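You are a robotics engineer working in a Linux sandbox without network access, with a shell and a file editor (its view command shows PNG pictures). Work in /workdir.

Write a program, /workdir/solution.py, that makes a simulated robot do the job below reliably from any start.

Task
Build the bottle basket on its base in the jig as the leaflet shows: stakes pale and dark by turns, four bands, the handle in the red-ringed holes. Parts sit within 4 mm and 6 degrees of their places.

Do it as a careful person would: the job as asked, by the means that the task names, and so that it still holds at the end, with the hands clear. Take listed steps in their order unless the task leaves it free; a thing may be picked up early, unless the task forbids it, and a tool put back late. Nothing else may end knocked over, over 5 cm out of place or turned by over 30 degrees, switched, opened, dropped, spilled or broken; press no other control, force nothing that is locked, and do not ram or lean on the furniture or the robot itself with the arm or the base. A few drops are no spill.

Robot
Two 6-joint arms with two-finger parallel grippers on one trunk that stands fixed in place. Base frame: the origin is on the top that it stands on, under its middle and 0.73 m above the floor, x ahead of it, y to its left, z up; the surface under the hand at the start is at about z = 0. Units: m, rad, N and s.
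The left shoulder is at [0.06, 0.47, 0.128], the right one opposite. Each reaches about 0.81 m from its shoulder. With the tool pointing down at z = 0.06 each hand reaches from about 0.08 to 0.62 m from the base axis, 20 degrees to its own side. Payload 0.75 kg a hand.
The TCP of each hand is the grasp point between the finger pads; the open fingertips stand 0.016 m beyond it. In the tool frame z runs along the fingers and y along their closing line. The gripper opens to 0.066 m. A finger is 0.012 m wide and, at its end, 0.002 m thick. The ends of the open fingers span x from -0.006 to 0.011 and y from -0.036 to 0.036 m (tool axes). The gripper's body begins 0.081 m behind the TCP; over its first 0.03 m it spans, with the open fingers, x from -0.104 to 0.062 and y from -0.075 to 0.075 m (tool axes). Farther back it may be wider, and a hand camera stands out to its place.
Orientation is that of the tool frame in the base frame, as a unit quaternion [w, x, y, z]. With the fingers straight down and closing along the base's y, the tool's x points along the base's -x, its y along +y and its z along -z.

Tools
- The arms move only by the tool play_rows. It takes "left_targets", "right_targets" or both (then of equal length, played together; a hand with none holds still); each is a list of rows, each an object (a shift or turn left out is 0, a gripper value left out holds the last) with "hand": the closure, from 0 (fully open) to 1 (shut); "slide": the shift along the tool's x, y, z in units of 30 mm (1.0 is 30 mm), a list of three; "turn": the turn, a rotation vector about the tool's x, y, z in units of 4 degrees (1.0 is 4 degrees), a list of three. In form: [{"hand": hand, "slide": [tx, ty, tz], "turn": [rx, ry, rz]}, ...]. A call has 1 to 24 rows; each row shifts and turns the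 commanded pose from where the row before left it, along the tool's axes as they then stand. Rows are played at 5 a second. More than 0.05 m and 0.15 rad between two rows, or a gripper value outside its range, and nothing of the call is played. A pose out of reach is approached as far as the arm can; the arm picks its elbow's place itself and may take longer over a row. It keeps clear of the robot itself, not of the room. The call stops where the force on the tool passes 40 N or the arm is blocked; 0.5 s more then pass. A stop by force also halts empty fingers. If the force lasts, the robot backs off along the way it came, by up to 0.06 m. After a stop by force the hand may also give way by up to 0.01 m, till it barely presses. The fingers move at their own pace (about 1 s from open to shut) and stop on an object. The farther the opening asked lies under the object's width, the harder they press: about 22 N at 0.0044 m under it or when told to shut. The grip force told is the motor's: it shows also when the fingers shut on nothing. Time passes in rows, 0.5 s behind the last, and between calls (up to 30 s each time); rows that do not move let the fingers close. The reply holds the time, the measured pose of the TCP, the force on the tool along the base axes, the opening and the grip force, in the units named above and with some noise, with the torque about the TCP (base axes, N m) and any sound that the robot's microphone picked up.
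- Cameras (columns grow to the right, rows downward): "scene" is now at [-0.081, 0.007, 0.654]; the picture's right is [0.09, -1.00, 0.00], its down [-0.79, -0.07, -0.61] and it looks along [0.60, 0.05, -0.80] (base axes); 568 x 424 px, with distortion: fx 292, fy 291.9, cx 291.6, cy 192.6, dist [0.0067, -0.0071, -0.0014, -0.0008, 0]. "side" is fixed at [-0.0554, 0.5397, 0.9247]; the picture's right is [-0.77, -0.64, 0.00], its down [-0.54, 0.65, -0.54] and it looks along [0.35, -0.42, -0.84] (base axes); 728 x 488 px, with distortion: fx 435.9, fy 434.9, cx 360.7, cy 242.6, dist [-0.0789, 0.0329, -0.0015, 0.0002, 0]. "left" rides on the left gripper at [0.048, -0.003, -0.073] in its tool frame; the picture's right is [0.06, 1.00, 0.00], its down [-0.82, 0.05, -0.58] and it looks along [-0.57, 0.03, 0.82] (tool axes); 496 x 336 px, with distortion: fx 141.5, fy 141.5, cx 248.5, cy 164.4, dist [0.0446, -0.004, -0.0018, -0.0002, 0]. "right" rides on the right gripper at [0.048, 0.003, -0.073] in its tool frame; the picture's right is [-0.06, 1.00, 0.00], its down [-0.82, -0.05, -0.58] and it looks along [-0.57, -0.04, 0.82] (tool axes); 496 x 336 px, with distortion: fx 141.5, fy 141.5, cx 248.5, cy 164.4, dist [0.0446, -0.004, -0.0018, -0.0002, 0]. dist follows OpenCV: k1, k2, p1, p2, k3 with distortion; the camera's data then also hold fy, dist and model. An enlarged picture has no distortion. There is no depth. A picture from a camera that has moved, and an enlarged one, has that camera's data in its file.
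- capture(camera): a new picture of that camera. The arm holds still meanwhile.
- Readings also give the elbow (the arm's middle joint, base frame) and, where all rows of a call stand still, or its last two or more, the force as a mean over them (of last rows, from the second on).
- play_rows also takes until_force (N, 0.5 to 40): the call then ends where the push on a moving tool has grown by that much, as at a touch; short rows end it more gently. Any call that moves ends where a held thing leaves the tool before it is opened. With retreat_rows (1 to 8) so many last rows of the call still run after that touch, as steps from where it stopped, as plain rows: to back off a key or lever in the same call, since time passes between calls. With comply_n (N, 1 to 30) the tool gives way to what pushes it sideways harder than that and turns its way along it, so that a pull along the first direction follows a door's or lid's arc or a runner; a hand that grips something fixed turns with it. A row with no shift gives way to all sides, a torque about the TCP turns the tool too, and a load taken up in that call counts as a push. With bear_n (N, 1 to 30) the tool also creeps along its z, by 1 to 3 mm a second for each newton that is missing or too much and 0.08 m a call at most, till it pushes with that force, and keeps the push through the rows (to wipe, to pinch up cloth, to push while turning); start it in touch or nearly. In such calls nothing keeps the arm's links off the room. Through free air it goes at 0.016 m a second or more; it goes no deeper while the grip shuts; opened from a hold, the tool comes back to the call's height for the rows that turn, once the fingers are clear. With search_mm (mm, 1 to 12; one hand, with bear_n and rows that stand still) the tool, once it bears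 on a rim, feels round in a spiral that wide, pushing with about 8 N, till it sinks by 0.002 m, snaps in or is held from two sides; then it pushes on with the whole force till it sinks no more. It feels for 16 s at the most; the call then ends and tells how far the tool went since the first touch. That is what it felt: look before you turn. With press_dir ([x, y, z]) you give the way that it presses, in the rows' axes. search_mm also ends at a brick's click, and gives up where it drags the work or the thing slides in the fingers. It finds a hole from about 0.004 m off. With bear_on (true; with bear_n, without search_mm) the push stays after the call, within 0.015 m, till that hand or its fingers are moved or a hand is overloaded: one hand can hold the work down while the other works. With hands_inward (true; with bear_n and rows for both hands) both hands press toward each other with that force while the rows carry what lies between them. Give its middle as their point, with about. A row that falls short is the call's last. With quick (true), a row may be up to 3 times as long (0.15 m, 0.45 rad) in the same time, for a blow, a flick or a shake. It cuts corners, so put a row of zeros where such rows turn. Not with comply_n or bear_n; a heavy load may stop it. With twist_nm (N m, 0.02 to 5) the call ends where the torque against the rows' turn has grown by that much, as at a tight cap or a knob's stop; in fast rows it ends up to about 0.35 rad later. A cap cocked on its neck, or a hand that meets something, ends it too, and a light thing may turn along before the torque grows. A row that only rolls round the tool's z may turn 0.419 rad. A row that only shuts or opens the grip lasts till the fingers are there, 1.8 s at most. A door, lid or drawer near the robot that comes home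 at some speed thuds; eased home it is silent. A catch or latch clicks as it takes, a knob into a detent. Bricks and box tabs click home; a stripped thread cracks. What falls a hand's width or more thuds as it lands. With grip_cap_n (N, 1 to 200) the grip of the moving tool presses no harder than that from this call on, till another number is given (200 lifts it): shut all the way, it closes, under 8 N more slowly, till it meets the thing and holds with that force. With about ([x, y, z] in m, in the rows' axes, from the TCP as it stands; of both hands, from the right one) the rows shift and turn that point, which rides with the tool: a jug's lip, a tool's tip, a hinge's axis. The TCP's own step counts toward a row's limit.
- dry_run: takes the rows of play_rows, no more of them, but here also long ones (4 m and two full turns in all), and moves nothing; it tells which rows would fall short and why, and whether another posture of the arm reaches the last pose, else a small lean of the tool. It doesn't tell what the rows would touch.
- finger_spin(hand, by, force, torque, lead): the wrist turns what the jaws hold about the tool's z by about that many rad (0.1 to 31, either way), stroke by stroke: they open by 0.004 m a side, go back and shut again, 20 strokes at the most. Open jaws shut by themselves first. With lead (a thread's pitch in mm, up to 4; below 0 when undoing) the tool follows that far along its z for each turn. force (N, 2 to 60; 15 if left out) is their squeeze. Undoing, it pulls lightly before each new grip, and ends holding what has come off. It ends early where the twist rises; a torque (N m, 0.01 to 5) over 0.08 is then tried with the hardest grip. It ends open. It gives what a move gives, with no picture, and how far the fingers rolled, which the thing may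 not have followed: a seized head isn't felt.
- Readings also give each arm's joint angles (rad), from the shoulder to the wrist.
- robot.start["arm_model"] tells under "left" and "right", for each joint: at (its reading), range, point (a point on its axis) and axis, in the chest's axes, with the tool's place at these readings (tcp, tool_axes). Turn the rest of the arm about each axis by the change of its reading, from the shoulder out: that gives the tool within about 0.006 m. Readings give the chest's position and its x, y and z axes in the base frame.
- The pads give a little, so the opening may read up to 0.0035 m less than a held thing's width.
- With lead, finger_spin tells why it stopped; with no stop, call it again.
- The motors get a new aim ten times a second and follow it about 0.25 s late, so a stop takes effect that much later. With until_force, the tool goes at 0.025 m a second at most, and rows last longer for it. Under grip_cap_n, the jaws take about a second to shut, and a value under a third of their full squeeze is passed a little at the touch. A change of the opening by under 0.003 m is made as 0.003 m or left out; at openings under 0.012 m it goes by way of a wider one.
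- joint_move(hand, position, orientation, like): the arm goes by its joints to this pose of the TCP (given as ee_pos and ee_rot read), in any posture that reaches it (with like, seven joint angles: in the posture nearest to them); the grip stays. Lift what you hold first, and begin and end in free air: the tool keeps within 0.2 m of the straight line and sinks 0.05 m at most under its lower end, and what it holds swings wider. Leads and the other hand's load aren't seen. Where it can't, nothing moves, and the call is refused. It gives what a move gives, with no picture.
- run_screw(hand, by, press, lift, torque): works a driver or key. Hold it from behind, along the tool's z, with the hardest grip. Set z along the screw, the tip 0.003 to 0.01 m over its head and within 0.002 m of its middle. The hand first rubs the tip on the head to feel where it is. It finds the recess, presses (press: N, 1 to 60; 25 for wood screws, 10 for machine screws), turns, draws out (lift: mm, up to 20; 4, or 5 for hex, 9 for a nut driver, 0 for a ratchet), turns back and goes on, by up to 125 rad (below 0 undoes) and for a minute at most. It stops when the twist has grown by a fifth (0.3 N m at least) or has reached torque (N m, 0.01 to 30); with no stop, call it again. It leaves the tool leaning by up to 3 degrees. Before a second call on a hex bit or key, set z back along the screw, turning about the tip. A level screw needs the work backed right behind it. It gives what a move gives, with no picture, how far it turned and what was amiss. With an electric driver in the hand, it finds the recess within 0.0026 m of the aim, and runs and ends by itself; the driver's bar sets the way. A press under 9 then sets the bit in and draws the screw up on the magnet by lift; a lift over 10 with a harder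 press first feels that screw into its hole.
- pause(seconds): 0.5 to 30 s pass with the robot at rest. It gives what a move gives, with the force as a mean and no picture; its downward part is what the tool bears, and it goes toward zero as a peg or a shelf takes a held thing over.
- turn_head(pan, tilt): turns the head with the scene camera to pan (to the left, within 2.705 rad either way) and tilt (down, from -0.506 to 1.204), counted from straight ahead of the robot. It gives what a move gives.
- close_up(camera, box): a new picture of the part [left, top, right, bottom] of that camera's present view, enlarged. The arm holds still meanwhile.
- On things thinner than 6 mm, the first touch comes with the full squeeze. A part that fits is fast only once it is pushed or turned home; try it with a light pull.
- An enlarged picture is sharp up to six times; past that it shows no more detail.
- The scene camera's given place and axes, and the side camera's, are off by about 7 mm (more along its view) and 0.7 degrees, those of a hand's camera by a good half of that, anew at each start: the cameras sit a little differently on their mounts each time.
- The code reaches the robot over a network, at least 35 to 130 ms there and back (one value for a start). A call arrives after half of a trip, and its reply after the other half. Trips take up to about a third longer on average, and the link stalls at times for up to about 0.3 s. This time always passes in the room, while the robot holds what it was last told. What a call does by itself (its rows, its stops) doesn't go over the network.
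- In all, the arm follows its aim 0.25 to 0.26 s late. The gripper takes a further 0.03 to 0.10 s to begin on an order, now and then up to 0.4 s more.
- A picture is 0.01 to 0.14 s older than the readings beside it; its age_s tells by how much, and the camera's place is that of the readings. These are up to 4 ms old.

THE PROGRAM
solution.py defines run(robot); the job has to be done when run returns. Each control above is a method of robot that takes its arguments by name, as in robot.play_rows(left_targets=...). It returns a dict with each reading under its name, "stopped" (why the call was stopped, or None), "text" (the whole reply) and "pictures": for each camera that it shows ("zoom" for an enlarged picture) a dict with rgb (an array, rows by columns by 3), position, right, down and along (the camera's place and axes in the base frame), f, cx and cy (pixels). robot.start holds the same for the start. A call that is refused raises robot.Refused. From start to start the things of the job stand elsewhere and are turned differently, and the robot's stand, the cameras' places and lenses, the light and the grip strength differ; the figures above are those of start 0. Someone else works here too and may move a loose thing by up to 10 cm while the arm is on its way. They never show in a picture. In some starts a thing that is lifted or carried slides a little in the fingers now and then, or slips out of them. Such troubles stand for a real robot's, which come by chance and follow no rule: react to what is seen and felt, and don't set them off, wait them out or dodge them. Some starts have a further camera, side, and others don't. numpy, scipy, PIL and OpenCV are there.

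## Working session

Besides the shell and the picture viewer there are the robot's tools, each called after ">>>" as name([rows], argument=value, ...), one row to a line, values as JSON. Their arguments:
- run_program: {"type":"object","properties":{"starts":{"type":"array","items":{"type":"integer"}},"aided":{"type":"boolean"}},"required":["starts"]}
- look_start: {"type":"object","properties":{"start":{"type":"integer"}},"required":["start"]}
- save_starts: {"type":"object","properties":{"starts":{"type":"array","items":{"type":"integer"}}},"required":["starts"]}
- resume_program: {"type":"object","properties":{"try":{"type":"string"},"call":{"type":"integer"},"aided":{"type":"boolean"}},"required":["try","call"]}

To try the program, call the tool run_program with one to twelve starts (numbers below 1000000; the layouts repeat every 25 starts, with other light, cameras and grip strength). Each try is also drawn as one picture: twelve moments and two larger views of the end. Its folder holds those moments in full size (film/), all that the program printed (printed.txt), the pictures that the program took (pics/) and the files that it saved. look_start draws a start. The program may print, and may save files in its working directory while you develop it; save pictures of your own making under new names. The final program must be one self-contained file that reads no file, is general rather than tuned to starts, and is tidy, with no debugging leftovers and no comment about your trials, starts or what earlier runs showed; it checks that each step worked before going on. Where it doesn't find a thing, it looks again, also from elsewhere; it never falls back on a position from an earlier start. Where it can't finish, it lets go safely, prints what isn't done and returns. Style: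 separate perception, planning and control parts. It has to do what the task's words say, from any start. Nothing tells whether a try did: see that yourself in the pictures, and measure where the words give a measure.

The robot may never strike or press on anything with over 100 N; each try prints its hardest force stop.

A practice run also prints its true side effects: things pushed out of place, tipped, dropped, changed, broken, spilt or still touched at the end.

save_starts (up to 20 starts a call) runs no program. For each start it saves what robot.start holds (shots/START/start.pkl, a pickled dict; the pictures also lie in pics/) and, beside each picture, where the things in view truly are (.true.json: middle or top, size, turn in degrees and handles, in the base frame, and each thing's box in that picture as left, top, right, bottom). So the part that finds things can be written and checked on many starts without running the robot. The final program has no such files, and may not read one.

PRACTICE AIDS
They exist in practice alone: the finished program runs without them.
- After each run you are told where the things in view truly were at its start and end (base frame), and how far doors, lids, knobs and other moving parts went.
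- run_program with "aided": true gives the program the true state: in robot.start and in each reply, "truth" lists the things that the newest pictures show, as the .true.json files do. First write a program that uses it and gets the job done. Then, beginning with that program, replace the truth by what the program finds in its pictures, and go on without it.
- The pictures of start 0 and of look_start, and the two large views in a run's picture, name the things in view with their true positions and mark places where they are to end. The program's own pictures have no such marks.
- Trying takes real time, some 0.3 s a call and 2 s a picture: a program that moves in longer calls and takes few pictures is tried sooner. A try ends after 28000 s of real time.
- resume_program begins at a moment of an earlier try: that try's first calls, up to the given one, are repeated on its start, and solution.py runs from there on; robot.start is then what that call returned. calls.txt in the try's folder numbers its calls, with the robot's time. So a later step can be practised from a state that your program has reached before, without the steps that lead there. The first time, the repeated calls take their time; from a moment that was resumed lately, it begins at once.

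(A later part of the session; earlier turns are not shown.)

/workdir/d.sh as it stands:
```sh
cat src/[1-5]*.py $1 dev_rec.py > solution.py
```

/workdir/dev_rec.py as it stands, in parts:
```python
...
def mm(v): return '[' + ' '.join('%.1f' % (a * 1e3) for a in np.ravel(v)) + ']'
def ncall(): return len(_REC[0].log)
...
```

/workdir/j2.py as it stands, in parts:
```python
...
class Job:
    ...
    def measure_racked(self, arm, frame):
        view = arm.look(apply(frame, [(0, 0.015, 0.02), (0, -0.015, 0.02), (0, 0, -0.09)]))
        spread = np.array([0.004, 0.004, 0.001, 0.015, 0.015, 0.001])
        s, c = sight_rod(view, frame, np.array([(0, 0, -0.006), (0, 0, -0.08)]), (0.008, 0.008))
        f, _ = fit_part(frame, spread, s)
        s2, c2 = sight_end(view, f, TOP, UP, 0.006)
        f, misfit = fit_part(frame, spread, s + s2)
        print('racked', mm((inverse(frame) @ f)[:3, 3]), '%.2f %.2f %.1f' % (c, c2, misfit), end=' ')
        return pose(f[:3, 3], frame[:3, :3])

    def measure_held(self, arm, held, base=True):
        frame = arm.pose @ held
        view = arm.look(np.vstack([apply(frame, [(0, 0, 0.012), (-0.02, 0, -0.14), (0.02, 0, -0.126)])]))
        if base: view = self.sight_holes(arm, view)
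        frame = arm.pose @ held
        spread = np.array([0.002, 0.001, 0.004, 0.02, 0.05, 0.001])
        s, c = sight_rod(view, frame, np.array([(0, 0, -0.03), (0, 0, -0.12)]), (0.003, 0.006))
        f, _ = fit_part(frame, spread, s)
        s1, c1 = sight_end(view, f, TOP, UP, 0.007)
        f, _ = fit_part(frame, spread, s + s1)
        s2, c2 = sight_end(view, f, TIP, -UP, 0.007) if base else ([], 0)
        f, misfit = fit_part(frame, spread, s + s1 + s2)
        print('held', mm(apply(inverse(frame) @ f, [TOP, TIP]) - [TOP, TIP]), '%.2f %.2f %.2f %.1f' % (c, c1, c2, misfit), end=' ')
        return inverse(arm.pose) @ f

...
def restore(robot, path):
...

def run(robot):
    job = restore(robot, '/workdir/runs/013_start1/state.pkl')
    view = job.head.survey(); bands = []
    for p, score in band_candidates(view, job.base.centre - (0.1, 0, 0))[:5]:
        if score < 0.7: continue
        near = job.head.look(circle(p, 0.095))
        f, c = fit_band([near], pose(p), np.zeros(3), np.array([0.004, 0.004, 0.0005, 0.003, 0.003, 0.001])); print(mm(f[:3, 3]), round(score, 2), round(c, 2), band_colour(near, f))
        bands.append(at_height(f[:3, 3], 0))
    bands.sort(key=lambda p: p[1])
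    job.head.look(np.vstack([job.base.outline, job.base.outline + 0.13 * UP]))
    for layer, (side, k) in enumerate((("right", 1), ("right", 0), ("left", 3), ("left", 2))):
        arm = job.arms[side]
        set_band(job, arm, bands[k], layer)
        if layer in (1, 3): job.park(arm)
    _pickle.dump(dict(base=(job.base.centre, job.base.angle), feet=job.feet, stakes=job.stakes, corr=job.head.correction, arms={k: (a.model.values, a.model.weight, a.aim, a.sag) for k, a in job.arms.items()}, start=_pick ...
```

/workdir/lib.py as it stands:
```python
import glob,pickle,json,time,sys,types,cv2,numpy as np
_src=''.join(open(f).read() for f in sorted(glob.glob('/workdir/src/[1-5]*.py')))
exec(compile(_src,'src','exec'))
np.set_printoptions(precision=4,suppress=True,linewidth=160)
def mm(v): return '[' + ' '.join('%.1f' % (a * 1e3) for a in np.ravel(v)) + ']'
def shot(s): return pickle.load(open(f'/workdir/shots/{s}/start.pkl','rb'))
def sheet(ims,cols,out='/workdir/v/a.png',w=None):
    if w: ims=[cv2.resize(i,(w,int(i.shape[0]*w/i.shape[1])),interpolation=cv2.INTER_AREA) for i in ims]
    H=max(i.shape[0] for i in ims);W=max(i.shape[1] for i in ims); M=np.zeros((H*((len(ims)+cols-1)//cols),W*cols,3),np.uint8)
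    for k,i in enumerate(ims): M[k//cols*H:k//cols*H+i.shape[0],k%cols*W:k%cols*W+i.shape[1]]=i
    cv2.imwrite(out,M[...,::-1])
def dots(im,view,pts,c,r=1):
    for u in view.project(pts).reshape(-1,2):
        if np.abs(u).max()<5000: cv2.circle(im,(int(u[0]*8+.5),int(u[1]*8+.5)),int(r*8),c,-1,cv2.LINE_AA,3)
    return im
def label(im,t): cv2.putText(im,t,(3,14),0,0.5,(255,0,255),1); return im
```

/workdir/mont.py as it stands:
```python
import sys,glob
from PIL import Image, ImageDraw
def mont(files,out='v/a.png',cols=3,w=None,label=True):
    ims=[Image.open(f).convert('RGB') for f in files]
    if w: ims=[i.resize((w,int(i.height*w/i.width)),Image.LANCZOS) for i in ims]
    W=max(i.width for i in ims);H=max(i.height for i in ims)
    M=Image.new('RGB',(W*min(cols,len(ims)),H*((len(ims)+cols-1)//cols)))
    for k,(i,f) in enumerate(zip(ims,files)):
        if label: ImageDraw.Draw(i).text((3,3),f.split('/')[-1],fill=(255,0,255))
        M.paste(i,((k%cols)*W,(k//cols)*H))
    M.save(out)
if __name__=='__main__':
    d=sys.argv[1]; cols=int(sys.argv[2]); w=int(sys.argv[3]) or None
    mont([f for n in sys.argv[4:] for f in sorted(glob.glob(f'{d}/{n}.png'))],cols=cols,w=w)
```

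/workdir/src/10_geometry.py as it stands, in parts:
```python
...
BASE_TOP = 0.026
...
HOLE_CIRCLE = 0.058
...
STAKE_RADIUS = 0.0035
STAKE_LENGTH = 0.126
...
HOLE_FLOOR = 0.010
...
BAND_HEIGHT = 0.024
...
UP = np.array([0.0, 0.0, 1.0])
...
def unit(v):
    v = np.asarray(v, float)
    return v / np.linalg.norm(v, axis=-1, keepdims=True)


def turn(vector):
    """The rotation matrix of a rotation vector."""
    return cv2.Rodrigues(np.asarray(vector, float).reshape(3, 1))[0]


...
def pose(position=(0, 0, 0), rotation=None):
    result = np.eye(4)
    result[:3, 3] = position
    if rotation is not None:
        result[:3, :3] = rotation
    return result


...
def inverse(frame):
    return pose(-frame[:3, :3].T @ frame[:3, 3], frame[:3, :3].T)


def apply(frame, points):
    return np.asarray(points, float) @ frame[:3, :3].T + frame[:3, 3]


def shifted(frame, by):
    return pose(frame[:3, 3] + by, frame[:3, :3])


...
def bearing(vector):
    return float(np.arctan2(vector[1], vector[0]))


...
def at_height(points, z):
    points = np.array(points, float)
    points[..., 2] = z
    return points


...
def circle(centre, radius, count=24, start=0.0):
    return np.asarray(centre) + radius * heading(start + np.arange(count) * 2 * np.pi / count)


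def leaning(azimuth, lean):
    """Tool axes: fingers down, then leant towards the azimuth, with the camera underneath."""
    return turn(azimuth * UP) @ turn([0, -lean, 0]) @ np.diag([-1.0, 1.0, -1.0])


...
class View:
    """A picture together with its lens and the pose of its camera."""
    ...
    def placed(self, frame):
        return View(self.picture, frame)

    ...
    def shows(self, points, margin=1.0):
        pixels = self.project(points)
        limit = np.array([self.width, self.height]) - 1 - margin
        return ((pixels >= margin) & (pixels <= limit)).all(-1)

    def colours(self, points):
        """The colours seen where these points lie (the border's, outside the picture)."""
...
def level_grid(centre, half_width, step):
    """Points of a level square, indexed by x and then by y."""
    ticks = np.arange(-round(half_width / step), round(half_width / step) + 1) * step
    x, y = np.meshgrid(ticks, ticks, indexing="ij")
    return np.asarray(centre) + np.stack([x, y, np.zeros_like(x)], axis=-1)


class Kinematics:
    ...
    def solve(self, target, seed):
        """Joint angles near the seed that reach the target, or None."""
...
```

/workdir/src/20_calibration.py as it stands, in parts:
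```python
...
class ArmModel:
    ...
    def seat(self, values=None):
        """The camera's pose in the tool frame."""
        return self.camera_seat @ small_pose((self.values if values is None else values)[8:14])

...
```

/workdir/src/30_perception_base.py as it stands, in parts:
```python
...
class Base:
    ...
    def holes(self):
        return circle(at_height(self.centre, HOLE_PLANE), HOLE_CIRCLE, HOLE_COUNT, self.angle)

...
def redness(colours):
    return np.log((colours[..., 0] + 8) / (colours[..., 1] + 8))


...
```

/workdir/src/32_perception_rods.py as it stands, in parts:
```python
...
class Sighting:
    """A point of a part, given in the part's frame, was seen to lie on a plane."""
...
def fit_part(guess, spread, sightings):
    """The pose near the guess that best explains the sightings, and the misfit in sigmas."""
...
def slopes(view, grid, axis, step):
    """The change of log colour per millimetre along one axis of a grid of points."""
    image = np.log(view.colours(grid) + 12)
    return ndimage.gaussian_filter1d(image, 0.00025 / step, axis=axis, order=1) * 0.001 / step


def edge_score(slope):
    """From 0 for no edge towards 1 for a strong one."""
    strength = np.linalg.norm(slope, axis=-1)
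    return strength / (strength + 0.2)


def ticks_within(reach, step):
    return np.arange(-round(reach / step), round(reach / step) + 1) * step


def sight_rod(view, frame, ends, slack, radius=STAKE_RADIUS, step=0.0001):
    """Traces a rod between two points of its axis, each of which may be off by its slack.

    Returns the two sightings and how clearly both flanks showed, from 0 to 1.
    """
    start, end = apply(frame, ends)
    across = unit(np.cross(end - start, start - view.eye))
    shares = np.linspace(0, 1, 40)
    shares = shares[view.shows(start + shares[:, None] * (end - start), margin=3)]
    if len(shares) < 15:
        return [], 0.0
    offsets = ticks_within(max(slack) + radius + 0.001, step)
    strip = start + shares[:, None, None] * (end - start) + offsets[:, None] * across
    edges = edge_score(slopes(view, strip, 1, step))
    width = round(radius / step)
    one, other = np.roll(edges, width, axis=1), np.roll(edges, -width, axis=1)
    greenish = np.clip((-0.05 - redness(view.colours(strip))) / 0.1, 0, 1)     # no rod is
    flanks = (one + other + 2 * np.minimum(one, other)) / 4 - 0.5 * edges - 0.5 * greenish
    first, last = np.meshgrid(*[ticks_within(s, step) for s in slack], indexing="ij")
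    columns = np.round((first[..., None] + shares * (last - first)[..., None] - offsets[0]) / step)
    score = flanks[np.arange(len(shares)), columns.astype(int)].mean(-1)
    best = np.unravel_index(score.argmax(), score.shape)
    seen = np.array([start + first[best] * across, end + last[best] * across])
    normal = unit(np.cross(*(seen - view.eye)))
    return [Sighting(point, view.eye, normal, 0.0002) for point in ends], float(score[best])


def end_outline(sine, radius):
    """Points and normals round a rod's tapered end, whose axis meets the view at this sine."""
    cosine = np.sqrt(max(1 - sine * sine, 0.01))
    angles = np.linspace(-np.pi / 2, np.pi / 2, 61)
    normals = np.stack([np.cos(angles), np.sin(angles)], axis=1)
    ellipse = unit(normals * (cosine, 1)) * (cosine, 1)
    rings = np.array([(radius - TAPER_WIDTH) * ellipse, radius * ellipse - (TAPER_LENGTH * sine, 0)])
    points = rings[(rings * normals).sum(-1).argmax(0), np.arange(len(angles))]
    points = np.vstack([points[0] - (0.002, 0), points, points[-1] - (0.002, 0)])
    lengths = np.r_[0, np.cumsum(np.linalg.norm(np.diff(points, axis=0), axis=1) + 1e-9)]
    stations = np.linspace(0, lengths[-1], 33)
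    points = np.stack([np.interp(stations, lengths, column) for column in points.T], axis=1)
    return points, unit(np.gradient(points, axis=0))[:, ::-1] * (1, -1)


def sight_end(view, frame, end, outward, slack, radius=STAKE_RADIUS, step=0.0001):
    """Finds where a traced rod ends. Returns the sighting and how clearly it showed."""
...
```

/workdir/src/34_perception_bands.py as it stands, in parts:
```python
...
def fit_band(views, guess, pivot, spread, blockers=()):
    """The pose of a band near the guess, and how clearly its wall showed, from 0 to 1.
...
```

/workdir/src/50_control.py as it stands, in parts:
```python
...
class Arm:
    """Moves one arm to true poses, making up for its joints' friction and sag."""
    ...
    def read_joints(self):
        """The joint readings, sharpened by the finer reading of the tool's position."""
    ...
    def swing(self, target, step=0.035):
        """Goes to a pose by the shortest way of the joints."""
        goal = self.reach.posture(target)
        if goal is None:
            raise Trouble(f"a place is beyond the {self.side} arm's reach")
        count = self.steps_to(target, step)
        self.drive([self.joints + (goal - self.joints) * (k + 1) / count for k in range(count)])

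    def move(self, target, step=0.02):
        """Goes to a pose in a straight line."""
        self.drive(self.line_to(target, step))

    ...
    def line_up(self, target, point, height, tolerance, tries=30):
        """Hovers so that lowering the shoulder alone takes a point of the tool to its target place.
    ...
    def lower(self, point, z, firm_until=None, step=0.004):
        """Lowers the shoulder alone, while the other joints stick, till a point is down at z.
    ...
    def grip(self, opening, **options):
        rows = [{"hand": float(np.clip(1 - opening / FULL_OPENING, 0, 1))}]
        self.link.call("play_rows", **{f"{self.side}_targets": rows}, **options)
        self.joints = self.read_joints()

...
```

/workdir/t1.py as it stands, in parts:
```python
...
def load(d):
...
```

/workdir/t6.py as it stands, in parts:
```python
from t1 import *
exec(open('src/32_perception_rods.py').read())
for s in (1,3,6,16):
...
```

```bash
cd /workdir && cat runs/015_start1/printed.txt | cut -c1-170 | head -50; python3 - <<'E'
import pickle
st,log=pickle.load(open('/workdir/runs/015_start1/rec.pkl','rb'))
for i,(n,a,r) in enumerate(log):
    for l in r.get('text','').split('\n'):
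        if 'ound' in l or 'thud' in l or 'heard' in l: print(i,l)
E
python3 -c "
from mont import *
import glob
f=sorted(glob.glob('runs/015_start1/pics/*.png'))
f=[x for x in f if int(x.split('/')[-1][:3])>578]
print(len(f))
mont(f[:9]+f[-3:],cols=4,w=400)
"
```

```text
[196.6 123.4 0.6] 0.97 0.7 red
[254.4 -242.3 0.2] 0.93 0.73 black
[222.1 382.2 -0.0] 0.9 0.59 striped
[231.8 -464.9 -0.0] 0.89 0.62 striped
7 right swivel 30
lying [254.5 -242.1 -0.0] [254.4 -242.3 0.0] 0.69 [('black', [0.267, -0.244, 0.012], 0), ('strip', [0.234, 0.38, 0.012], 0)]
op 0.0016 [7.2 65.5 24.3] [7.2 65.0 25.4]
  held [251.6 -243.4 190.9] [0.3 0.1 0. ] 0.73
  held [253.3 -245.2 190.2] [-0.1  0.   1.2] 0.83
  held [252.1 -244.3 191.9] [-0.1 -0.1  0.5] 0.76
   [('black', [0.265, -0.245, 0.191], 0), ('strip', [0.234, 0.38, 0.012], 0)] 0.0016
  held [342.8 -38.4 172.2] [-0.1  0.4  0.2] 0.75
  held [342.8 -39.8 171.8] [-0.4 -0.3  0.4] 0.81
  held [341.5 -39.8 173.6] [-0.8  0.   1.3] 0.68
   [('black', [0.354, -0.04, 0.172], 1), ('strip', [0.234, 0.38, 0.012], 0)] 0.0016
lu 3 True
low [342.4 -37.6 124.8] [0.6, -0.1, 2.8]
  held [339.6 -37.1 143.5] [ 4.6 -0.9  2.1] 0.67
  held [342.6 -39.5 140.4] [ 3.  -2.1  0.3] 0.62
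  held [339.8 -38.5 143.7] [ 4.9 -0.8  2.2] 0.63
   [('black', [0.352, -0.04, 0.142], 4), ('strip', [0.234, 0.38, 0.012], 0)] 0.0022
low [340.1 -36.7 110.4] [-0.3, -1.9, 3.5]
right joints allow a turn about the tool's z of: [1.92, -4.014]
chest position: [0.0001, -0.0002, 0.128]
chest axes: [[1.0, 0.0, 0.0], [0.0, 1.0, 0.0], [0.0, 0.0, 1.0]]
head pan, tilt: [-0.052, 0.915]
end [('black', [0.355, -0.039, 0.038], 0), ('strip', [0.234, 0.38, 0.012], 0)]
37 right swivel 70
lying [231.8 -466.2 0.4] [231.8 -464.9 0.0] 0.62 [('black', [0.355, -0.039, 0.038], 0), ('strip', [0.234, 0.38, 0.012], 0)]
op 0.0022 [4.9 63.8 23.9] [7.2 65.0 25.4]
  held [227.6 -467.8 195.7] [ 3.4 -0.9 -1.9] 0.7
  held [229.6 -471.7 192.2] [ 3.5 -0.6  0.5] 0.7
  held [227.4 -468.1 195.8] [ 3.8 -0.8 -1.4] 0.63
   [('black', [0.355, -0.039, 0.038], 0), ('strip', [0.234, 0.38, 0.012], 0)] 0.0022
  held [344.1 -37.0 177.1] [-0.2  0.9  0.1] 0.64
  held [343.1 -37.9 176.8] [-0.3  0.3  0.8] 0.75
  held [342.0 -37.8 178.6] [-1.1  0.7  1.6] 0.61
   [('black', [0.355, -0.039, 0.038], 0), ('strip', [0.234, 0.38, 0.012], 0)] 0.0019
lu 4 True
low [341.7 -38.6 125.9] [0.1, -1.5, 0.9]
  held [341.6 -38.9 137.2] [0.1 0.1 0. ] 0.65
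  held [341.0 -39.8 137.0] [-0.3 -0.7  0.5] 0.69
  held [340.1 -39.5 138.3] [-0.6 -0.4  1.4] 0.6
   [('black', [0.355, -0.039, 0.038], 0), ('strip', [0.234, 0.38, 0.012], 0)] 0.0019
low [341.8 -39.6 111.0] [0.0, -1.5, 1.3]
right joints allow a turn about the tool's z of: [1.92, -4.014]
chest position: [0.0001, -0.0002, 0.128]
chest axes: [[1.0, 0.0, 0.0], [0.0, 1.0, 0.0], [0.0, 0.0, 1.0]]
head pan, tilt: [-0.052, 0.915]
end [('black', [0.355, -0.039, 0.038], 0), ('strip', [0.234, 0.38, 0.012], 0)]
37
```

View /workdir/v/a.png

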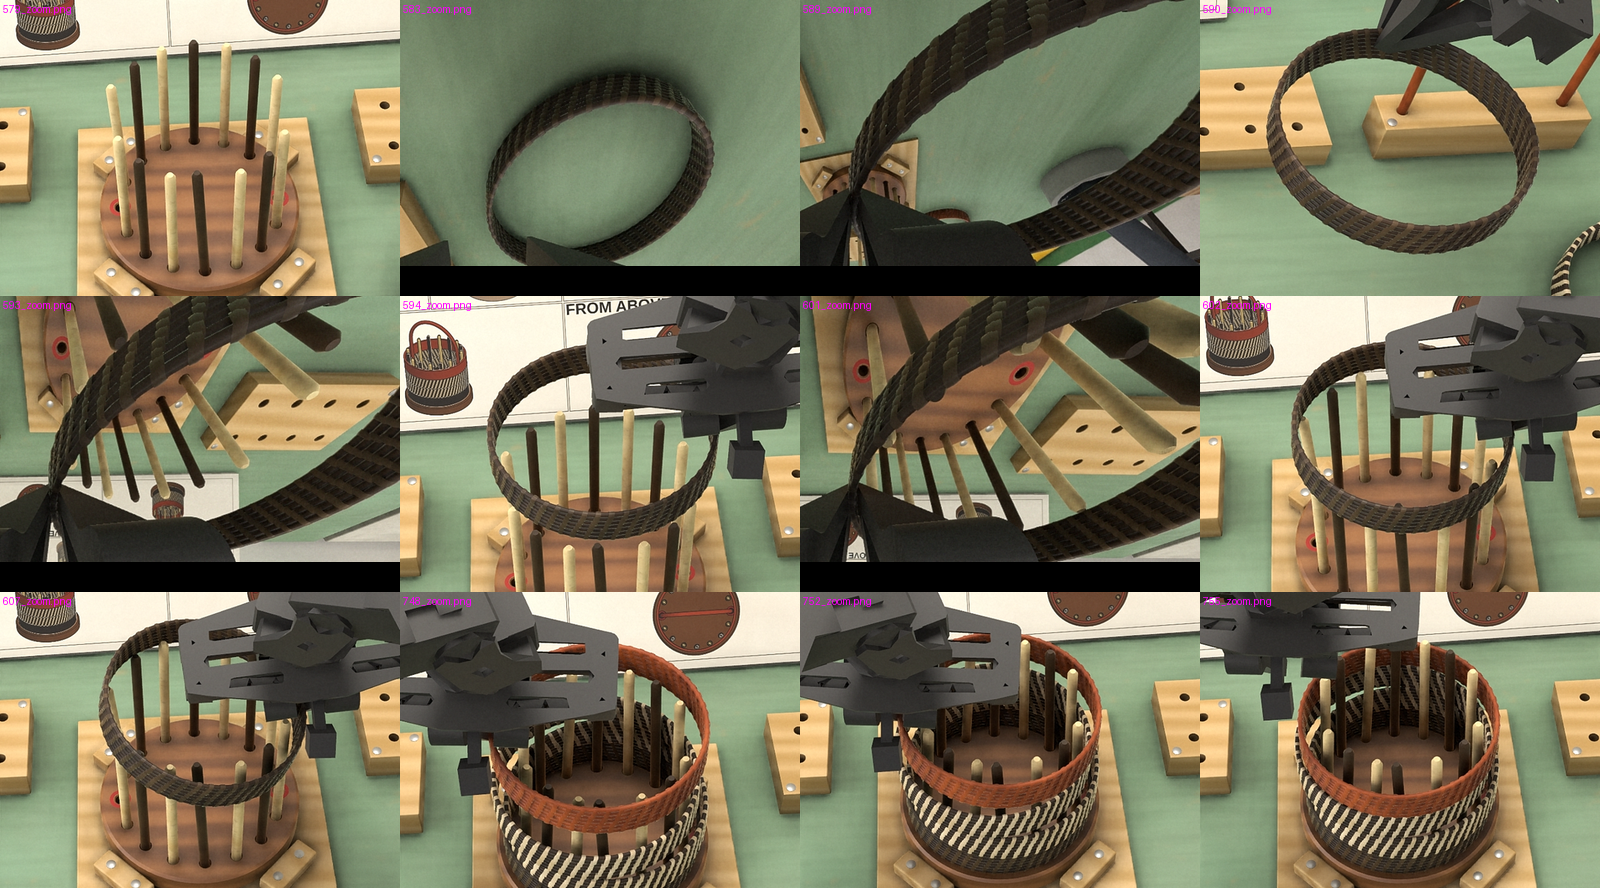

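```bash
cd /workdir && python3 - <<'E'
s=open('src/32_perception_rods.py').read()
a=s.index('def sight_rod('); b=s.index('def end_outline')
s=s[:a]+'''def greenness(colours):
    """From 0 for wood and bands to 1 for the table."""
    return np.clip((-0.05 - redness(colours)) / 0.1, 0, 1)


def sight_rod(view, frame, line, slack, step=0.0001):
    """Traces a rod along points of its axis, whose two ends may each be off by their slack.

    Returns the sightings of these ends and how clearly both flanks showed, from 0 to 1.
    """
    points = apply(frame, line)
    across = unit(np.cross(np.gradient(points, axis=0), points - view.eye))
    shown = view.shows(points, margin=3)
    if shown.mean() < 0.35:
        return [], 0.0
    shares = np.linspace(0, 1, len(line))[shown]
    offsets = ticks_within(max(slack) + STAKE_RADIUS + 0.001, step)
    strip = points[shown, None] + offsets[:, None] * across[shown, None]
    edges = edge_score(slopes(view, strip, 1, step))
    width = round(STAKE_RADIUS / step)
    one, other = np.roll(edges, width, axis=1), np.roll(edges, -width, axis=1)
    flanks = (one + other + 2 * np.minimum(one, other)) / 4 - 0.5 * edges - 0.5 * greenness(view.colours(strip))
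    first, last = np.meshgrid(*[ticks_within(s, step) for s in slack], indexing="ij")
    columns = np.round((first[..., None] + shares * (last - first)[..., None] - offsets[0]) / step)
    score = flanks[np.arange(len(shares)), columns.astype(int)].mean(-1)
    best = np.unravel_index(score.argmax(), score.shape)
    seen = points + np.linspace(first[best], last[best], len(line))[:, None] * across
    normals = unit(np.cross(np.gradient(seen, axis=0), seen - view.eye))
    return [Sighting(line[k], view.eye, normals[k], 0.0002) for k in (0, -1)], float(score[best])


'''+s[b:]
open('src/32_perception_rods.py','w').write(s)
s=open('j2.py').read()
s=s.replace("np.array([(0, 0, -0.006), (0, 0, -0.08)])","np.linspace((0, 0, -0.006), (0, 0, -0.08), 40)").replace("np.array([(0, 0, -0.03), (0, 0, -0.12)])","np.linspace((0, 0, -0.03), (0, 0, -0.12), 40)")
s=s[:s.index('def run(robot):')]
s+='''
def arch(a, b):
    t = np.radians(np.linspace(a, b, 30))
    return HOLE_CIRCLE * np.stack([1 - np.cos(t), 0 * t, np.sin(t)], axis=1)
def leg(x, a, b): return np.linspace((x, 0, -a), (x, 0, -b), 40)

def run(robot):
    job = restore(robot, '/workdir/runs/015_start1/state.pkl')
    arm = job.arms['right']
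    job.head.look(np.vstack([job.base.outline, job.base.outline + 0.13 * UP]))
    a, b = sorted(job.feet['handle'], key=lambda f: np.linalg.norm(f - arm.reach.shoulder))
    frame = pose(at_height(a, 0.14), turn(bearing(b - a) * UP))
    job.head.look(apply(frame, [(-0.02, 0, 0.07), (0.136, 0, 0.07), (-0.02, 0, -0.14), (0.136, 0, -0.14)]))
    axes = leaning(np.radians(-35), np.radians(32)); hold = pose(0.004 * UP - 0.006 * axes[:, 2], axes)
    arm.grip(0.066)
    arm.swing(shifted(frame @ hold @ pose((0, 0, -0.07)), 0.03 * UP))
    view = arm.look(apply(frame, [(-0.02, 0, 0.07), (0.136, 0, 0.07), (-0.02, 0, -0.12), (0.136, 0, -0.12)]))
    spread = np.array([0.008, 0.008, 0.001, 0.02, 0.005, 0.06]); S = []; f = frame
    for line, slack in ((leg(0, 0, 0.09), 0.015), (leg(0.116, 0, 0.09), 0.012), (arch(10, 70), 0.008), (arch(70, 130), 0.005)):
        s, c = sight_rod(view, f, line, (slack, slack)); S += s; f, m = fit_part(frame, spread, S); print(round(c, 2), round(m, 1), mm(apply(f, [(0, 0, 0), (0.116, 0, 0)])))
    frame = pose(f[:3, 3], turn(bearing(f[:3, 0]) * UP))
    arm.grip(0.03)
    arm.line_up(frame @ hold, np.zeros(3), 0.02, 0.0012)
    arm.lower(np.zeros(3), (frame @ hold)[2, 3], step=0.007)
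    arm.look(apply(frame, [(-0.02, 0, 0.02), (0.136, 0, 0.02), (-0.02, 0, -0.14), (0.136, 0, -0.14)]))
    arm.grip(0.0); print('op', arm.opening); held = inverse(arm.pose) @ frame
    arm.move(shifted(arm.pose, 0.045 * UP), 0.008)
    def look():
        frame = arm.pose @ held; print(ncall(), mm(frame[:3, 3]))
        arm.look(apply(frame, [(-0.02, 0, 0.02), (0.136, 0, 0.02), (-0.02, 0, -0.15), (0.136, 0, -0.15)]))
        job.head.look(apply(frame, [(-0.02, 0, 0.07), (0.136, 0, 0.07), (-0.02, 0, -0.15), (0.136, 0, -0.15)]))
    look()
    arm.move(pose((0.25, -0.30, 0.19), frame[:3, :3]) @ inverse(held)); look()
    near = min(job.base.holes[[0, 8]], key=lambda f: np.linalg.norm(f - arm.reach.shoulder))
    target = pose(at_height(near, 0.29), turn(bearing(job.base.centre - near) * UP))
    arm.move(shifted(arm.pose, 0.1 * UP))
    arm.swing(target @ inverse(held)); look()
    _pickle.dump(dict(base=(job.base.centre, job.base.angle), feet=job.feet, stakes=job.stakes, corr=job.head.correction, arms={k: (a.model.values, a.model.weight, a.aim, a.sag) for k, a in job.arms.items()}, start=_pickle.load(open('/workdir/runs/013_start1/state.pkl', 'rb'))['start'], n=ncall(), held=held), open('state.pkl', 'wb'))
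'''
open('j3.py','w').write(s)
E
sh d.sh j3.py; tail -1 runs/015_start1/calls.txt
```

```text
701 718.2 s play_rows
```

>>> resume_program(try="015_start1", call=701, aided=true)

```text
start 1: the program ran to its end; ended at 738 s after 21 calls; force stops 0; side effects: sb bow is still touched; picture: runs/016_start1/film.png
truly, at the start (base frame, m): pale stake middle [0.4, 0.211, 0.069], turned -90.0 degrees; pale stake middle [0.44, 0.211, 0.069], turned -90.0 degrees; pale stake middle [0.4, 0.177, 0.069], turned -90.0 degrees; pale stake middle [0.44, 0.177, 0.069], turned -90.0 degrees; pale stake middle [0.4, 0.143, 0.069], turned -90.0 degrees; pale stake middle [0.441, 0.142, 0.069], turned -90.0 degrees; pale stake middle [0.399, 0.108, 0.069], turned -90.0 degrees; pale stake middle [0.44, 0.109, 0.069], turned -90.0 degrees; dark stake middle [0.4, -0.191, 0.069], turned -90.0 degrees; dark stake middle [0.44, -0.191, 0.069], turned -90.0 degrees; dark stake middle [0.4, -0.225, 0.069], turned -90.0 degrees; dark stake middle [0.44, -0.225, 0.069], turned -90.0 degrees; dark stake middle [0.4, -0.259, 0.069], turned -90.0 degrees; dark stake middle [0.44, -0.259, 0.069], turned -90.0 degrees; black woven band middle [0.267, -0.244, 0.012], turned -125.0 degrees; striped woven band middle [0.234, 0.38, 0.012], turned 168.0 degrees
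truly, at the end (base frame, m): pale stake middle [0.377, -0.091, 0.073], turned -93.0 degrees; pale stake middle [0.334, -0.091, 0.073], turned -80.0 degrees; pale stake middle [0.407, -0.061, 0.073], turned -40.0 degrees; pale stake middle [0.303, -0.06, 0.073], turned -120.0 degrees; pale stake middle [0.407, -0.017, 0.073], turned -102.0 degrees; pale stake middle [0.304, -0.018, 0.073], turned -67.0 degrees; pale stake middle [0.377, 0.012, 0.073], turned -97.0 degrees; pale stake middle [0.334, 0.013, 0.073], turned -113.0 degrees; dark stake middle [0.395, -0.079, 0.073], turned -84.0 degrees; dark stake middle [0.316, -0.079, 0.073], turned -79.0 degrees; dark stake middle [0.411, -0.039, 0.073], turned -102.0 degrees; dark stake middle [0.3, -0.037, 0.073], turned -74.0 degrees; dark stake middle [0.395, 0.0, 0.073], turned -112.0 degrees; dark stake middle [0.316, 0.0, 0.073], turned -60.0 degrees; black woven band middle [0.357, -0.041, 0.038], turned 161.0 degrees; striped woven band middle [0.354, -0.035, 0.086], turned -107.0 degrees
0.67 1.0 [385.5 -446.8 140.0 391.6 -330.9 139.9]
0.65 1.3 [383.9 -448.6 140.0 384.9 -332.6 139.9]
0.65 1.5 [386.6 -445.4 140.1 386.1 -329.4 140.0]
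0.47 2.1 [387.1 -444.9 140.0 386.4 -328.9 139.8]
op 0.0054
12 [385.6 -443.2 184.1]
15 [251.0 -300.6 195.3]
19 [341.8 -97.6 287.3]
```

```bash
cd /workdir && python3 -c "
from mont import *
import glob
f=sorted(glob.glob('runs/016_start1/pics/*.png'))
print(f[-11:])
mont(f[-10:-9]+f[-8:],cols=3,w=520)
"
```

```text
['runs/016_start1/pics/759_zoom.png', 'runs/016_start1/pics/760_zoom.png', 'runs/016_start1/pics/763_zoom.png', 'runs/016_start1/pics/767_zoom.png', 'runs/016_start1/pics/770_zoom.png', 'runs/016_start1/pics/771_zoom.png', 'runs/016_start1/pics/773_zoom.png', 'runs/016_start1/pics/774_zoom.png', 'runs/016_start1/pics/777_zoom.png', 'runs/016_start1/pics/778_zoom.png']
```

View /workdir/v/a.png

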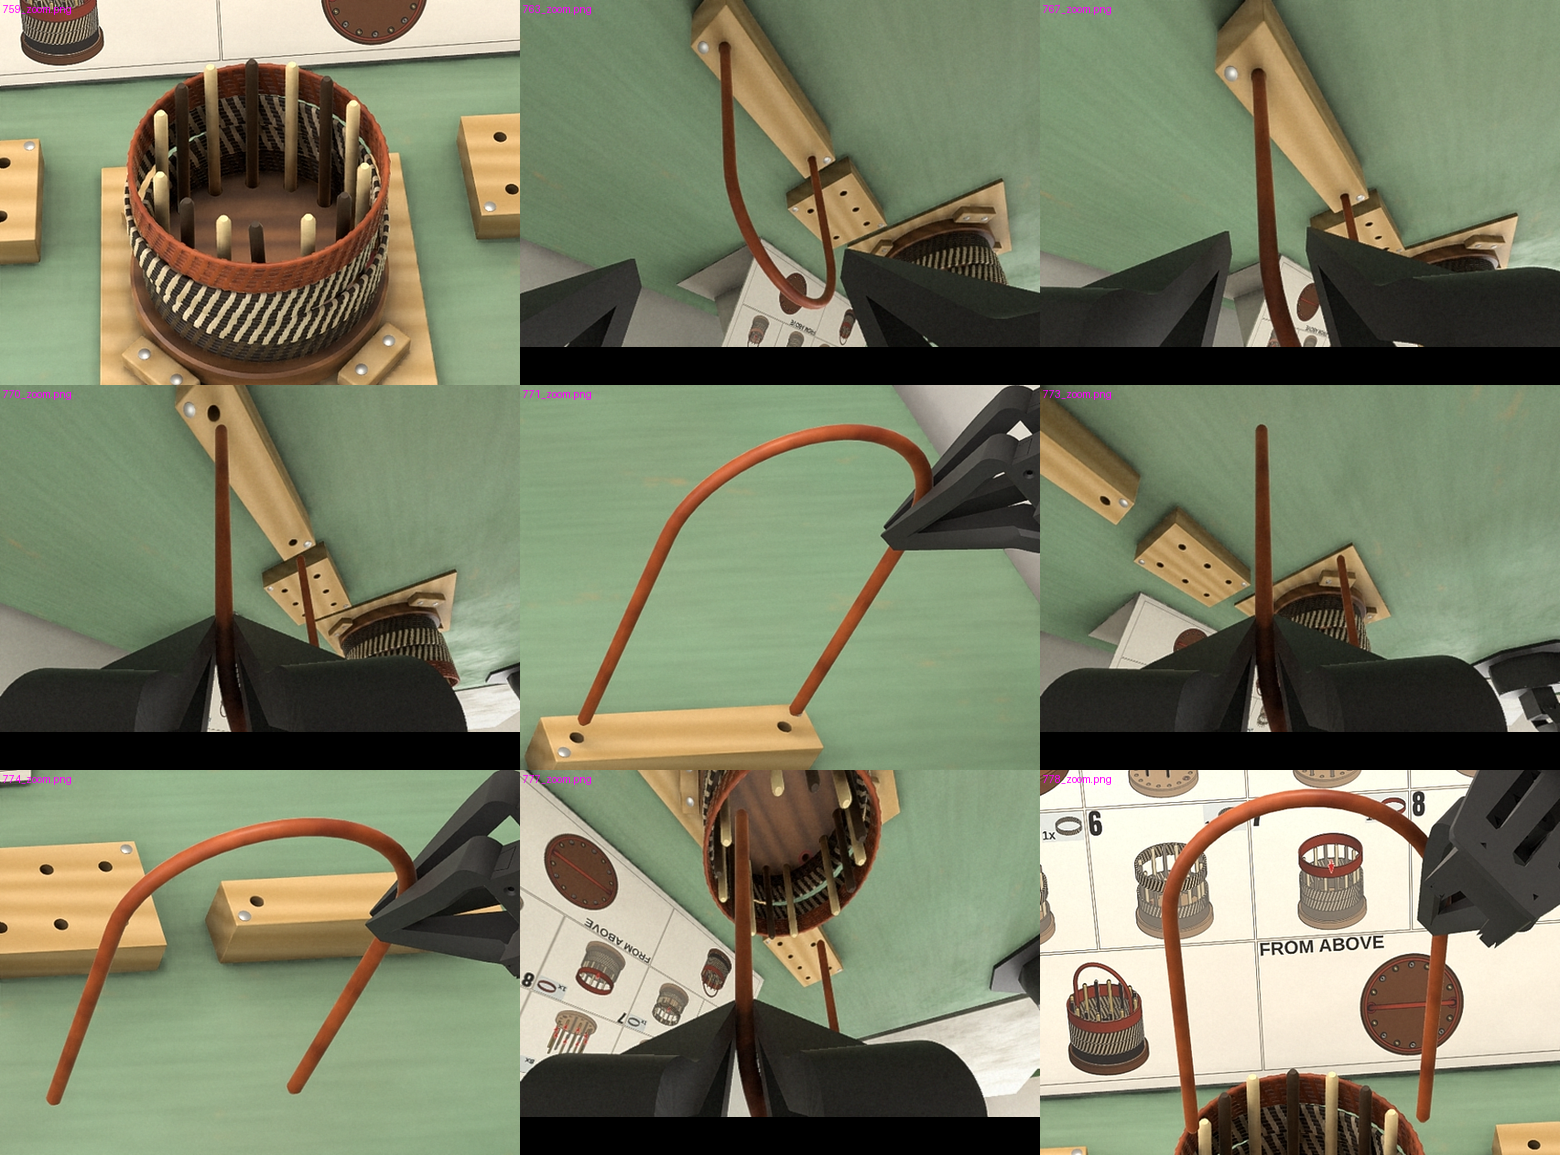

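```bash
cd /workdir && cat >> lib.py <<'E'
def load_run(d):
    """Returns the log, with pictures attached."""
    start,log=pickle.load(open(d+'/rec.pkl','rb'))
    files=sorted(glob.glob(d+'/pics/*.png'),key=lambda f:(int(f.split('/')[-1].split('_')[0]),f))
    slots=[(i,c) for i,(n,a,r) in enumerate(log) for c in sorted(r.get('pictures',{}))]
    for (i,c),f in zip(slots,files[len(files)-len(slots):]): log[i][2]['pictures'][c]['rgb']=cv2.imread(f)[:,:,::-1].copy(); log[i][2]['pictures'][c]['file']=f
    return start,log
def arm_from(st,side):
    class L: readings=st['start']
    a=Arm(L,side); a.model.values,a.model.weight=st['arms'][side][:2]; return a
def hand_view(arm,log,i):
    j=i
    while 'left_ee_pos' not in log[j][2]: j-=1
    arm.link.readings=log[j][2]; arm.joints=arm.read_joints(); v=View(log[i][2]['pictures']['zoom'])
    arm.joints=arm.kinematics.solve(v.given@inverse(arm.model.camera_seat),arm.joints); return v.placed(arm.pose@arm.model.seat())
E
cat > t11.py <<'E'
from lib import *
st=pickle.load(open('runs/016_start1/state.pkl','rb')); _,log=load_run('runs/016_start1')
for i,(n,a,r) in enumerate(log):
    if r.get('pictures'): print(i,a.get('camera'),[(t['name'][:3],t['centre'],t['yaw']) for t in r.get('truth',[]) if 'band' in t['name']])
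arm=arm_from(st,'right'); held=st['held']
def arch(a, b):
    t = np.radians(np.linspace(a, b, 30))
    return HOLE_CIRCLE * np.stack([1 - np.cos(t), 0 * t, np.sin(t)], axis=1)
def leg(x, a, b): return np.linspace((x, 0, -a), (x, 0, -b), 40)
ims=[]
for i in (12,15,19):
    v=hand_view(arm,log,i); h=View(log[i+1][2]['pictures']['zoom']); h=h.placed(h.given@st['corr']); frame=arm.pose@held
    spread=np.array([0.002,0.002,0.003,0.03,0.03,0.03])
    for L in (0.128,0.132):
      for name,views in (('hand',[v]),('head',[h]),('both',[v,h])):
        S=[]; f=frame; sc=[]
        for w in views:
            for line in ([leg(0,0.025,0.12),leg(0.116,0.075,0.122)] if w is v else [leg(0,0.025,0.12),leg(0.116,0.0,0.12),arch(50,110),arch(110,175)]):
                s,c=sight_rod(w,f,line,(0.005,0.005)); S+=s; sc.append(c); f,m=fit_part(frame,spread,S)
            for x in (0,0.116):
                s,c=sight_end(w,f,np.array([x,0,-L]),-UP,0.006); sc.append(c); S+=s; f,m=fit_part(frame,spread,S)
        print(i,L,name,round(m,1),mm(apply(inverse(frame)@f,[(0,0,0),(0,0,-L),(0.116,0,-L)])-[(0,0,0),(0,0,-L),(0.116,0,-L)]),np.round(sc,2))
E
python3 t11.py
```

```text
1 scene [('bla', [0.357, -0.041, 0.038], 161.0), ('str', [0.354, -0.035, 0.086], -107.0)]
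2 scene [('bla', [0.357, -0.041, 0.038], 161.0), ('str', [0.354, -0.035, 0.086], -107.0)]
5 right [('bla', [0.357, -0.041, 0.038], 161.0), ('str', [0.354, -0.035, 0.086], -107.0)]
9 right [('bla', [0.357, -0.041, 0.038], 161.0), ('str', [0.354, -0.035, 0.086], -107.0)]
12 right [('bla', [0.357, -0.041, 0.038], 161.0), ('str', [0.354, -0.035, 0.086], -107.0)]
13 scene [('bla', [0.357, -0.041, 0.038], 161.0), ('str', [0.354, -0.035, 0.086], -107.0)]
15 right [('bla', [0.357, -0.041, 0.038], 161.0), ('str', [0.354, -0.035, 0.086], -107.0)]
16 scene [('bla', [0.357, -0.041, 0.038], 161.0), ('str', [0.354, -0.035, 0.086], -107.0)]
19 right [('bla', [0.357, -0.041, 0.038], 161.0), ('str', [0.354, -0.035, 0.086], -107.0)]
20 scene [('bla', [0.357, -0.041, 0.038], 161.0), ('str', [0.354, -0.035, 0.086], -107.0)]
12 0.128 hand 2.0 [-2.3 0.4 -2.4 -1.4 2.3 -2.4 -1.4 0.3 -1.6] [0.69 0.71 0.65 0.43]
12 0.128 head 3.7 [1.9 2.5 3.6 5.3 7.9 3.8 5.2 8.3 6.8] [0.69 0.67 0.58 0.54 0.71 0.67]
12 0.128 both 18.1 [-2.4 -2.1 -1.8 -0.4 2.9 -1.7 -0.4 0.9 0.1] [0.69 0.71 0.65 0.43 0.69 0.66 0.56 0.54 0.39 0.67]
12 0.132 hand 1.6 [-2.3 0.3 -0.4 -0.5 1.7 -0.3 -0.5 0.0 1.2] [0.69 0.71 0.66 0.44]
12 0.132 head 1.9 [0.2 0.7 3.0 2.0 4.2 3.0 1.9 3.7 4.6] [0.69 0.67 0.58 0.54 0.71 0.68]
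12 0.132 both 7.3 [-1.7 -1.2 0.5 -0.3 2.1 0.5 -0.3 0.5 1.8] [0.69 0.71 0.66 0.44 0.68 0.66 0.59 0.54 0.67 0.69]
15 0.128 hand 3.7 [0.2 -1.9 3.6 -3.5 4.1 3.8 -3.6 1.5 0.3] [0.68 0.58 0.63 0.6 ]
15 0.128 head 3.8 [0.6 0.4 2.3 3.2 5.6 2.4 3.2 5.6 4.8] [0.65 0.64 0.6  0.57 0.73 0.65]
15 0.128 both 13.3 [-1.6 -2.5 -2.6 -0.2 2.6 -2.5 -0.2 0.9 -1.3] [0.68 0.58 0.63 0.6  0.64 0.63 0.62 0.57 0.39 0.61]
15 0.132 hand 4.4 [-0.7 -1.4 6.4 -3.4 4.2 6.5 -3.5 1.3 4.0] [0.68 0.58 0.55 0.61]
15 0.132 head 2.5 [-0.1 -0.2 2.4 1.4 3.5 2.4 1.4 2.7 3.7] [0.65 0.64 0.6  0.57 0.74 0.69]
15 0.132 both 7.6 [-1.2 -1.6 -0.1 -0.2 2.1 -0.1 -0.2 0.4 0.8] [0.68 0.58 0.55 0.61 0.63 0.64 0.62 0.57 0.58 0.67]
19 0.128 hand 1.4 [-0.9 -0.8 0.3 -2.9 2.7 0.4 -2.9 1.2 -1.5] [0.63 0.7  0.45 0.66]
19 0.128 head 5.2 [-1.2 -3.9 -1.2 -0.5 4.4 -0.9 -0.5 4.1 -0.3] [0.58 0.68 0.65 0.54 0.62 0.59]
19 0.128 both 14.0 [-0.9 -3.1 -0.3 -1.5 3.2 -0.1 -1.5 1.7 -0.7] [0.63 0.7  0.45 0.66 0.58 0.67 0.61 0.54 0.34 0.56]
19 0.132 hand 1.8 [-1.1 -0.7 2.6 -2.1 2.2 2.6 -2.1 0.9 1.7] [0.63 0.7  0.46 0.67]
19 0.132 head 2.9 [-1.2 -3.1 0.2 -0.7 2.2 0.3 -0.7 1.7 0.8] [0.58 0.68 0.65 0.54 0.63 0.6 ]
19 0.132 both 6.7 [-1.0 -1.9 1.1 -1.0 2.4 1.2 -1.0 1.1 1.2] [0.63 0.7  0.46 0.67 0.58 0.67 0.65 0.53 0.55 0.67]
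```

```bash
cd /workdir && sed -i 's/for L in (0.128,0.132):/for L in (0.133,0.135,0.137):/; s/for name,views in .*/for name,views in (("head",[h]),("both",[v,h])):/' t11.py && python3 t11.py | grep -v scene | grep -v right | cut -c1-70
cat >> src/32_perception_rods.py <<'E'


def find_stake_top(view, hole, shade, wood, step=0.00015):
    """Where the top of a stake is that stands loosely in this hole, and how clearly it showed."""
    centre = at_height(hole, HOLE_FLOOR + STAKE_LENGTH)
    ray = unit(centre - view.eye)
    across = unit(np.cross(UP, ray))
    along = np.cross(ray, across)
    lengths, widths = ticks_within(0.028, step), ticks_within(0.014, step)
    grid = centre + lengths[:, None, None] * along + widths[:, None] * across
    lengthwise, crosswise = slopes(view, grid, 0, step), slopes(view, grid, 1, step)
    colours = view.colours(grid)
    brightness = np.log((colours[..., 1] + 10) / (wood[1] + 10)) * (1 if shade == "pale" else -1)
    likeness = np.clip(brightness / 0.2, -1, 1) - 2 * greenness(colours)
    leans = level_grid((0, 0, 0), 0.009, 0.0003).reshape(-1, 3)
    leans = leans[np.linalg.norm(leans, axis=1) < 0.009]

    def cells(points):
        shares = 1 + points[:, 0] / (UP @ along) / STAKE_LENGTH
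        rows = points[:, 0] + np.outer(leans @ along, shares) - lengths[0]
        columns = points[:, 1] + np.outer(leans @ across, shares) - widths[0]
        return np.round(rows / step).astype(int), np.round(columns / step).astype(int)

    def edges_at(points, normals):
        where = cells(points)
        return edge_score(lengthwise[where] * normals[:, :1] + crosswise[where] * normals[:, 1:]).mean(1)

    shaft = np.linspace(-0.010, -0.004, 8)
    flanks = np.array([(a, side * STAKE_RADIUS) for a in shaft for side in (-1, 1)])
    inside = np.array([(a, side * 0.002) for a in (*shaft, -0.003, -0.002) for side in (-1, 0, 1)])
    score = 0.6 * edges_at(*end_outline(UP @ along, STAKE_RADIUS)) \
        + 0.4 * edges_at(flanks, np.tile([0.0, 1.0], (len(flanks), 1))) \
        - 0.3 * edges_at(inside[:-6], np.tile([1.0, 0.0], (len(inside) - 6, 1))) \
        + 0.3 * (likeness[cells(inside)].mean(1) - 1)
    return centre + leans[score.argmax()], float(score.max())
E
cat > t12.py <<'E'
from lib import *
ims=[]
def tops(v,base,log_entry,skip=()):
    wood=np.median(v.colours(circle(base.centre+[0.015,0,0],0.02)[None])[0],axis=0); im=v.picture['rgb'].copy(); out=[]
    T=[t for t in log_entry.get('truth',[]) if 'stake' in t['name'] and t['foot_top_z'][1]>0.134]
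    c0=np.array([0.355,0.061 if base.centre[1]>0 else -0.039,0])
    for k in range(16):
        if k%8==0: continue
        h=base.holes[k]; p,c=find_stake_top(v,h,'pale' if k%2 else 'dark',wood)
        ht=h-base.centre+c0; t=min(T,key=lambda t:np.linalg.norm((t['centre']-ht)[:2])); tr=((np.array(t['centre'])-ht)*2.15)[:2]
        out.append('%d %s %s %.2f'%(k,mm((p-h)[:2]),np.round(tr*1e3).astype(int),c)); dots(im,v,circle(p,0.002,8),(255,0,0),1)
    print(' | '.join(out)); ims.append(im)
for run,stp,idx in (('013_start1','013_start1',[-1]),('013_start0','013_start0',[-1]),('016_start1','016_start1',[1])):
    st=pickle.load(open(f'runs/{stp}/state.pkl','rb')); _,log=load_run('runs/'+run); base=Base(*st['base'])
    for i in idx:
        v=View(log[i][2]['pictures']['zoom']); v=v.placed(v.given@st['corr']); tops(v,base,log[i][2])
for layer in range(4):
    f,c=fit_band([v],pose(at_height(base.centre,BASE_TOP+layer*BAND_HEIGHT)),np.zeros(3),np.array([0.004,0.004,0.0003,0.003,0.003,0.001])); print(layer,mm(f[:3,3]-base.centre),round(c,2))
sheet(ims,3,w=520)
E
python3 t12.py
```

```text
12 0.133 head 1.8 [-0.7 -0.2 2.3 0.8 2.9 2.4 0.8 2.0 3.6] [0.69 0.67 0
12 0.133 both 4.9 [-1.6 -0.9 1.1 -0.3 2.0 1.1 -0.3 0.4 2.3] [0.69 0.71
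12 0.135 head 1.8 [-1.2 -0.8 2.3 -0.6 1.4 2.3 -0.6 0.2 2.8] [0.69 0.67
12 0.135 both 3.8 [-1.2 -0.5 2.3 -0.3 1.5 2.4 -0.3 0.1 3.1] [0.69 0.71
12 0.137 head 2.4 [-2.0 -1.6 2.0 -2.2 -0.4 2.0 -2.2 -2.1 1.8] [0.69 0.
12 0.137 both 8.9 [-0.8 0.0 3.5 -0.3 1.1 3.5 -0.3 -0.2 3.9] [0.69 0.71
15 0.133 head 2.3 [-0.2 -0.3 2.4 1.0 3.0 2.4 1.0 2.0 3.5] [0.65 0.64 0
15 0.133 both 7.4 [-1.3 -1.4 0.1 -0.1 2.1 0.2 -0.1 0.3 1.2] [0.68 0.58
15 0.135 head 2.1 [-0.5 -0.6 2.5 0.1 1.8 2.5 0.1 0.5 3.0] [0.65 0.64 0
15 0.135 both 9.7 [-1.1 -0.9 1.3 -0.2 2.0 1.4 -0.2 0.1 2.0] [0.68 0.58
15 0.137 head 2.3 [-0.8 -0.8 2.5 -0.8 0.8 2.5 -0.8 -0.8 2.6] [0.65 0.6
15 0.137 both 13.0 [-0.8 -0.4 2.6 -0.6 1.9 2.6 -0.6 -0.1 2.7] [0.68 0.
19 0.133 head 2.4 [-1.2 -2.8 0.6 -0.7 1.7 0.6 -0.7 0.7 1.1] [0.58 0.68
19 0.133 both 5.6 [-1.1 -1.6 1.5 -0.8 2.0 1.6 -0.8 0.9 1.8] [0.63 0.7 
19 0.135 head 1.8 [-1.2 -2.4 1.2 -0.7 0.6 1.2 -0.7 -0.4 1.7] [0.58 0.6
19 0.135 both 3.5 [-1.2 -0.8 2.4 -0.7 1.5 2.4 -0.7 0.5 2.8] [0.63 0.7 
19 0.137 head 1.8 [-1.2 -2.0 1.9 -0.8 -0.5 1.9 -0.8 -1.6 2.3] [0.58 0.
19 0.137 both 5.5 [-1.2 -0.2 3.2 -0.5 0.8 3.2 -0.5 0.1 3.9] [0.63 0.7 
1 [0.3 0.6] [ 0 -1] 0.59 | 2 [0.3 0.6] [0 0] 0.76 | 3 [0.6 0.3] [1 0] 0.78 | 4 [4.8 5.7] [6 4] 0.78 | 5 [0.6 0.6] [ 1 -2] 0.79 | 6 [0.0 0.6] [0 0] 0.79 | 7 [-1.8 1.5] [-2 -1] 0.52 | 9 [0.6 0.6] [ 2 -1] 0.64 | 10 [0.0 1.2] [0 0] 0.81 | 11 [0.3 0.9] [1 0] 0.61 | 12 [0.0 0.9] [0 0] 0.81 | 13 [0.0 0.9] [1 0] 0.59 | 14 [0.0 0.9] [0 0] 0.78 | 15 [0.0 4.5] [0 3] 0.63
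1 [-0.6 1.5] [ 0 -1] 0.54 | 2 [0.0 0.0] [ 0 -2] 0.79 | 3 [-4.5 0.3] [-5  0] 0.78 | 4 [0.0 0.0] [ 0 -2] 0.79 | 5 [0.3 -0.3] [-1 -2] 0.78 | 6 [0.3 -0.3] [ 0 -2] 0.77 | 7 [7.2 5.1] [-40  25] 0.49 | 9 [0.3 -0.6] [ 0 -3] 0.63 | 10 [-0.3 -0.6] [ 0 -2] 0.82 | 11 [0.6 -0.6] [ 1 -2] 0.64 | 12 [-0.6 -0.9] [ 0 -2] 0.83 | 13 [0.6 -0.3] [ 1 -3] 0.64 | 14 [0.3 -0.6] [ 0 -2] 0.84 | 15 [0.6 -0.3] [ 0 -1] 0.61
1 [3.3 -3.0] [ 3 -3] 0.80 | 2 [5.4 -2.7] [ 4 -4] 0.62 | 3 [5.7 -1.2] [ 6 -3] 0.77 | 4 [5.1 6.0] [6 4] 0.68 | 5 [3.9 2.7] [3 3] 0.82 | 6 [3.6 2.7] [4 2] 0.69 | 7 [2.1 3.6] [3 3] 0.81 | 9 [-1.2 4.8] [0 3] 0.86 | 10 [-2.7 3.9] [-2  2] 0.67 | 11 [-3.9 2.4] [-3  0] 0.72 | 12 [-4.8 1.2] [-4  0] 0.74 | 13 [-2.7 0.9] [-3  0] 0.67 | 14 [-2.1 -2.7] [-2 -4] 0.65 | 15 [-0.9 -3.9] [ 0 -6] 0.88
0 [11.2 1.2 -0.0] 0.52
1 [-1.4 -1.5 24.0] 0.56
2 [-2.1 4.3 47.8] 0.57
3 [-0.7 1.3 72.0] 0.68
```

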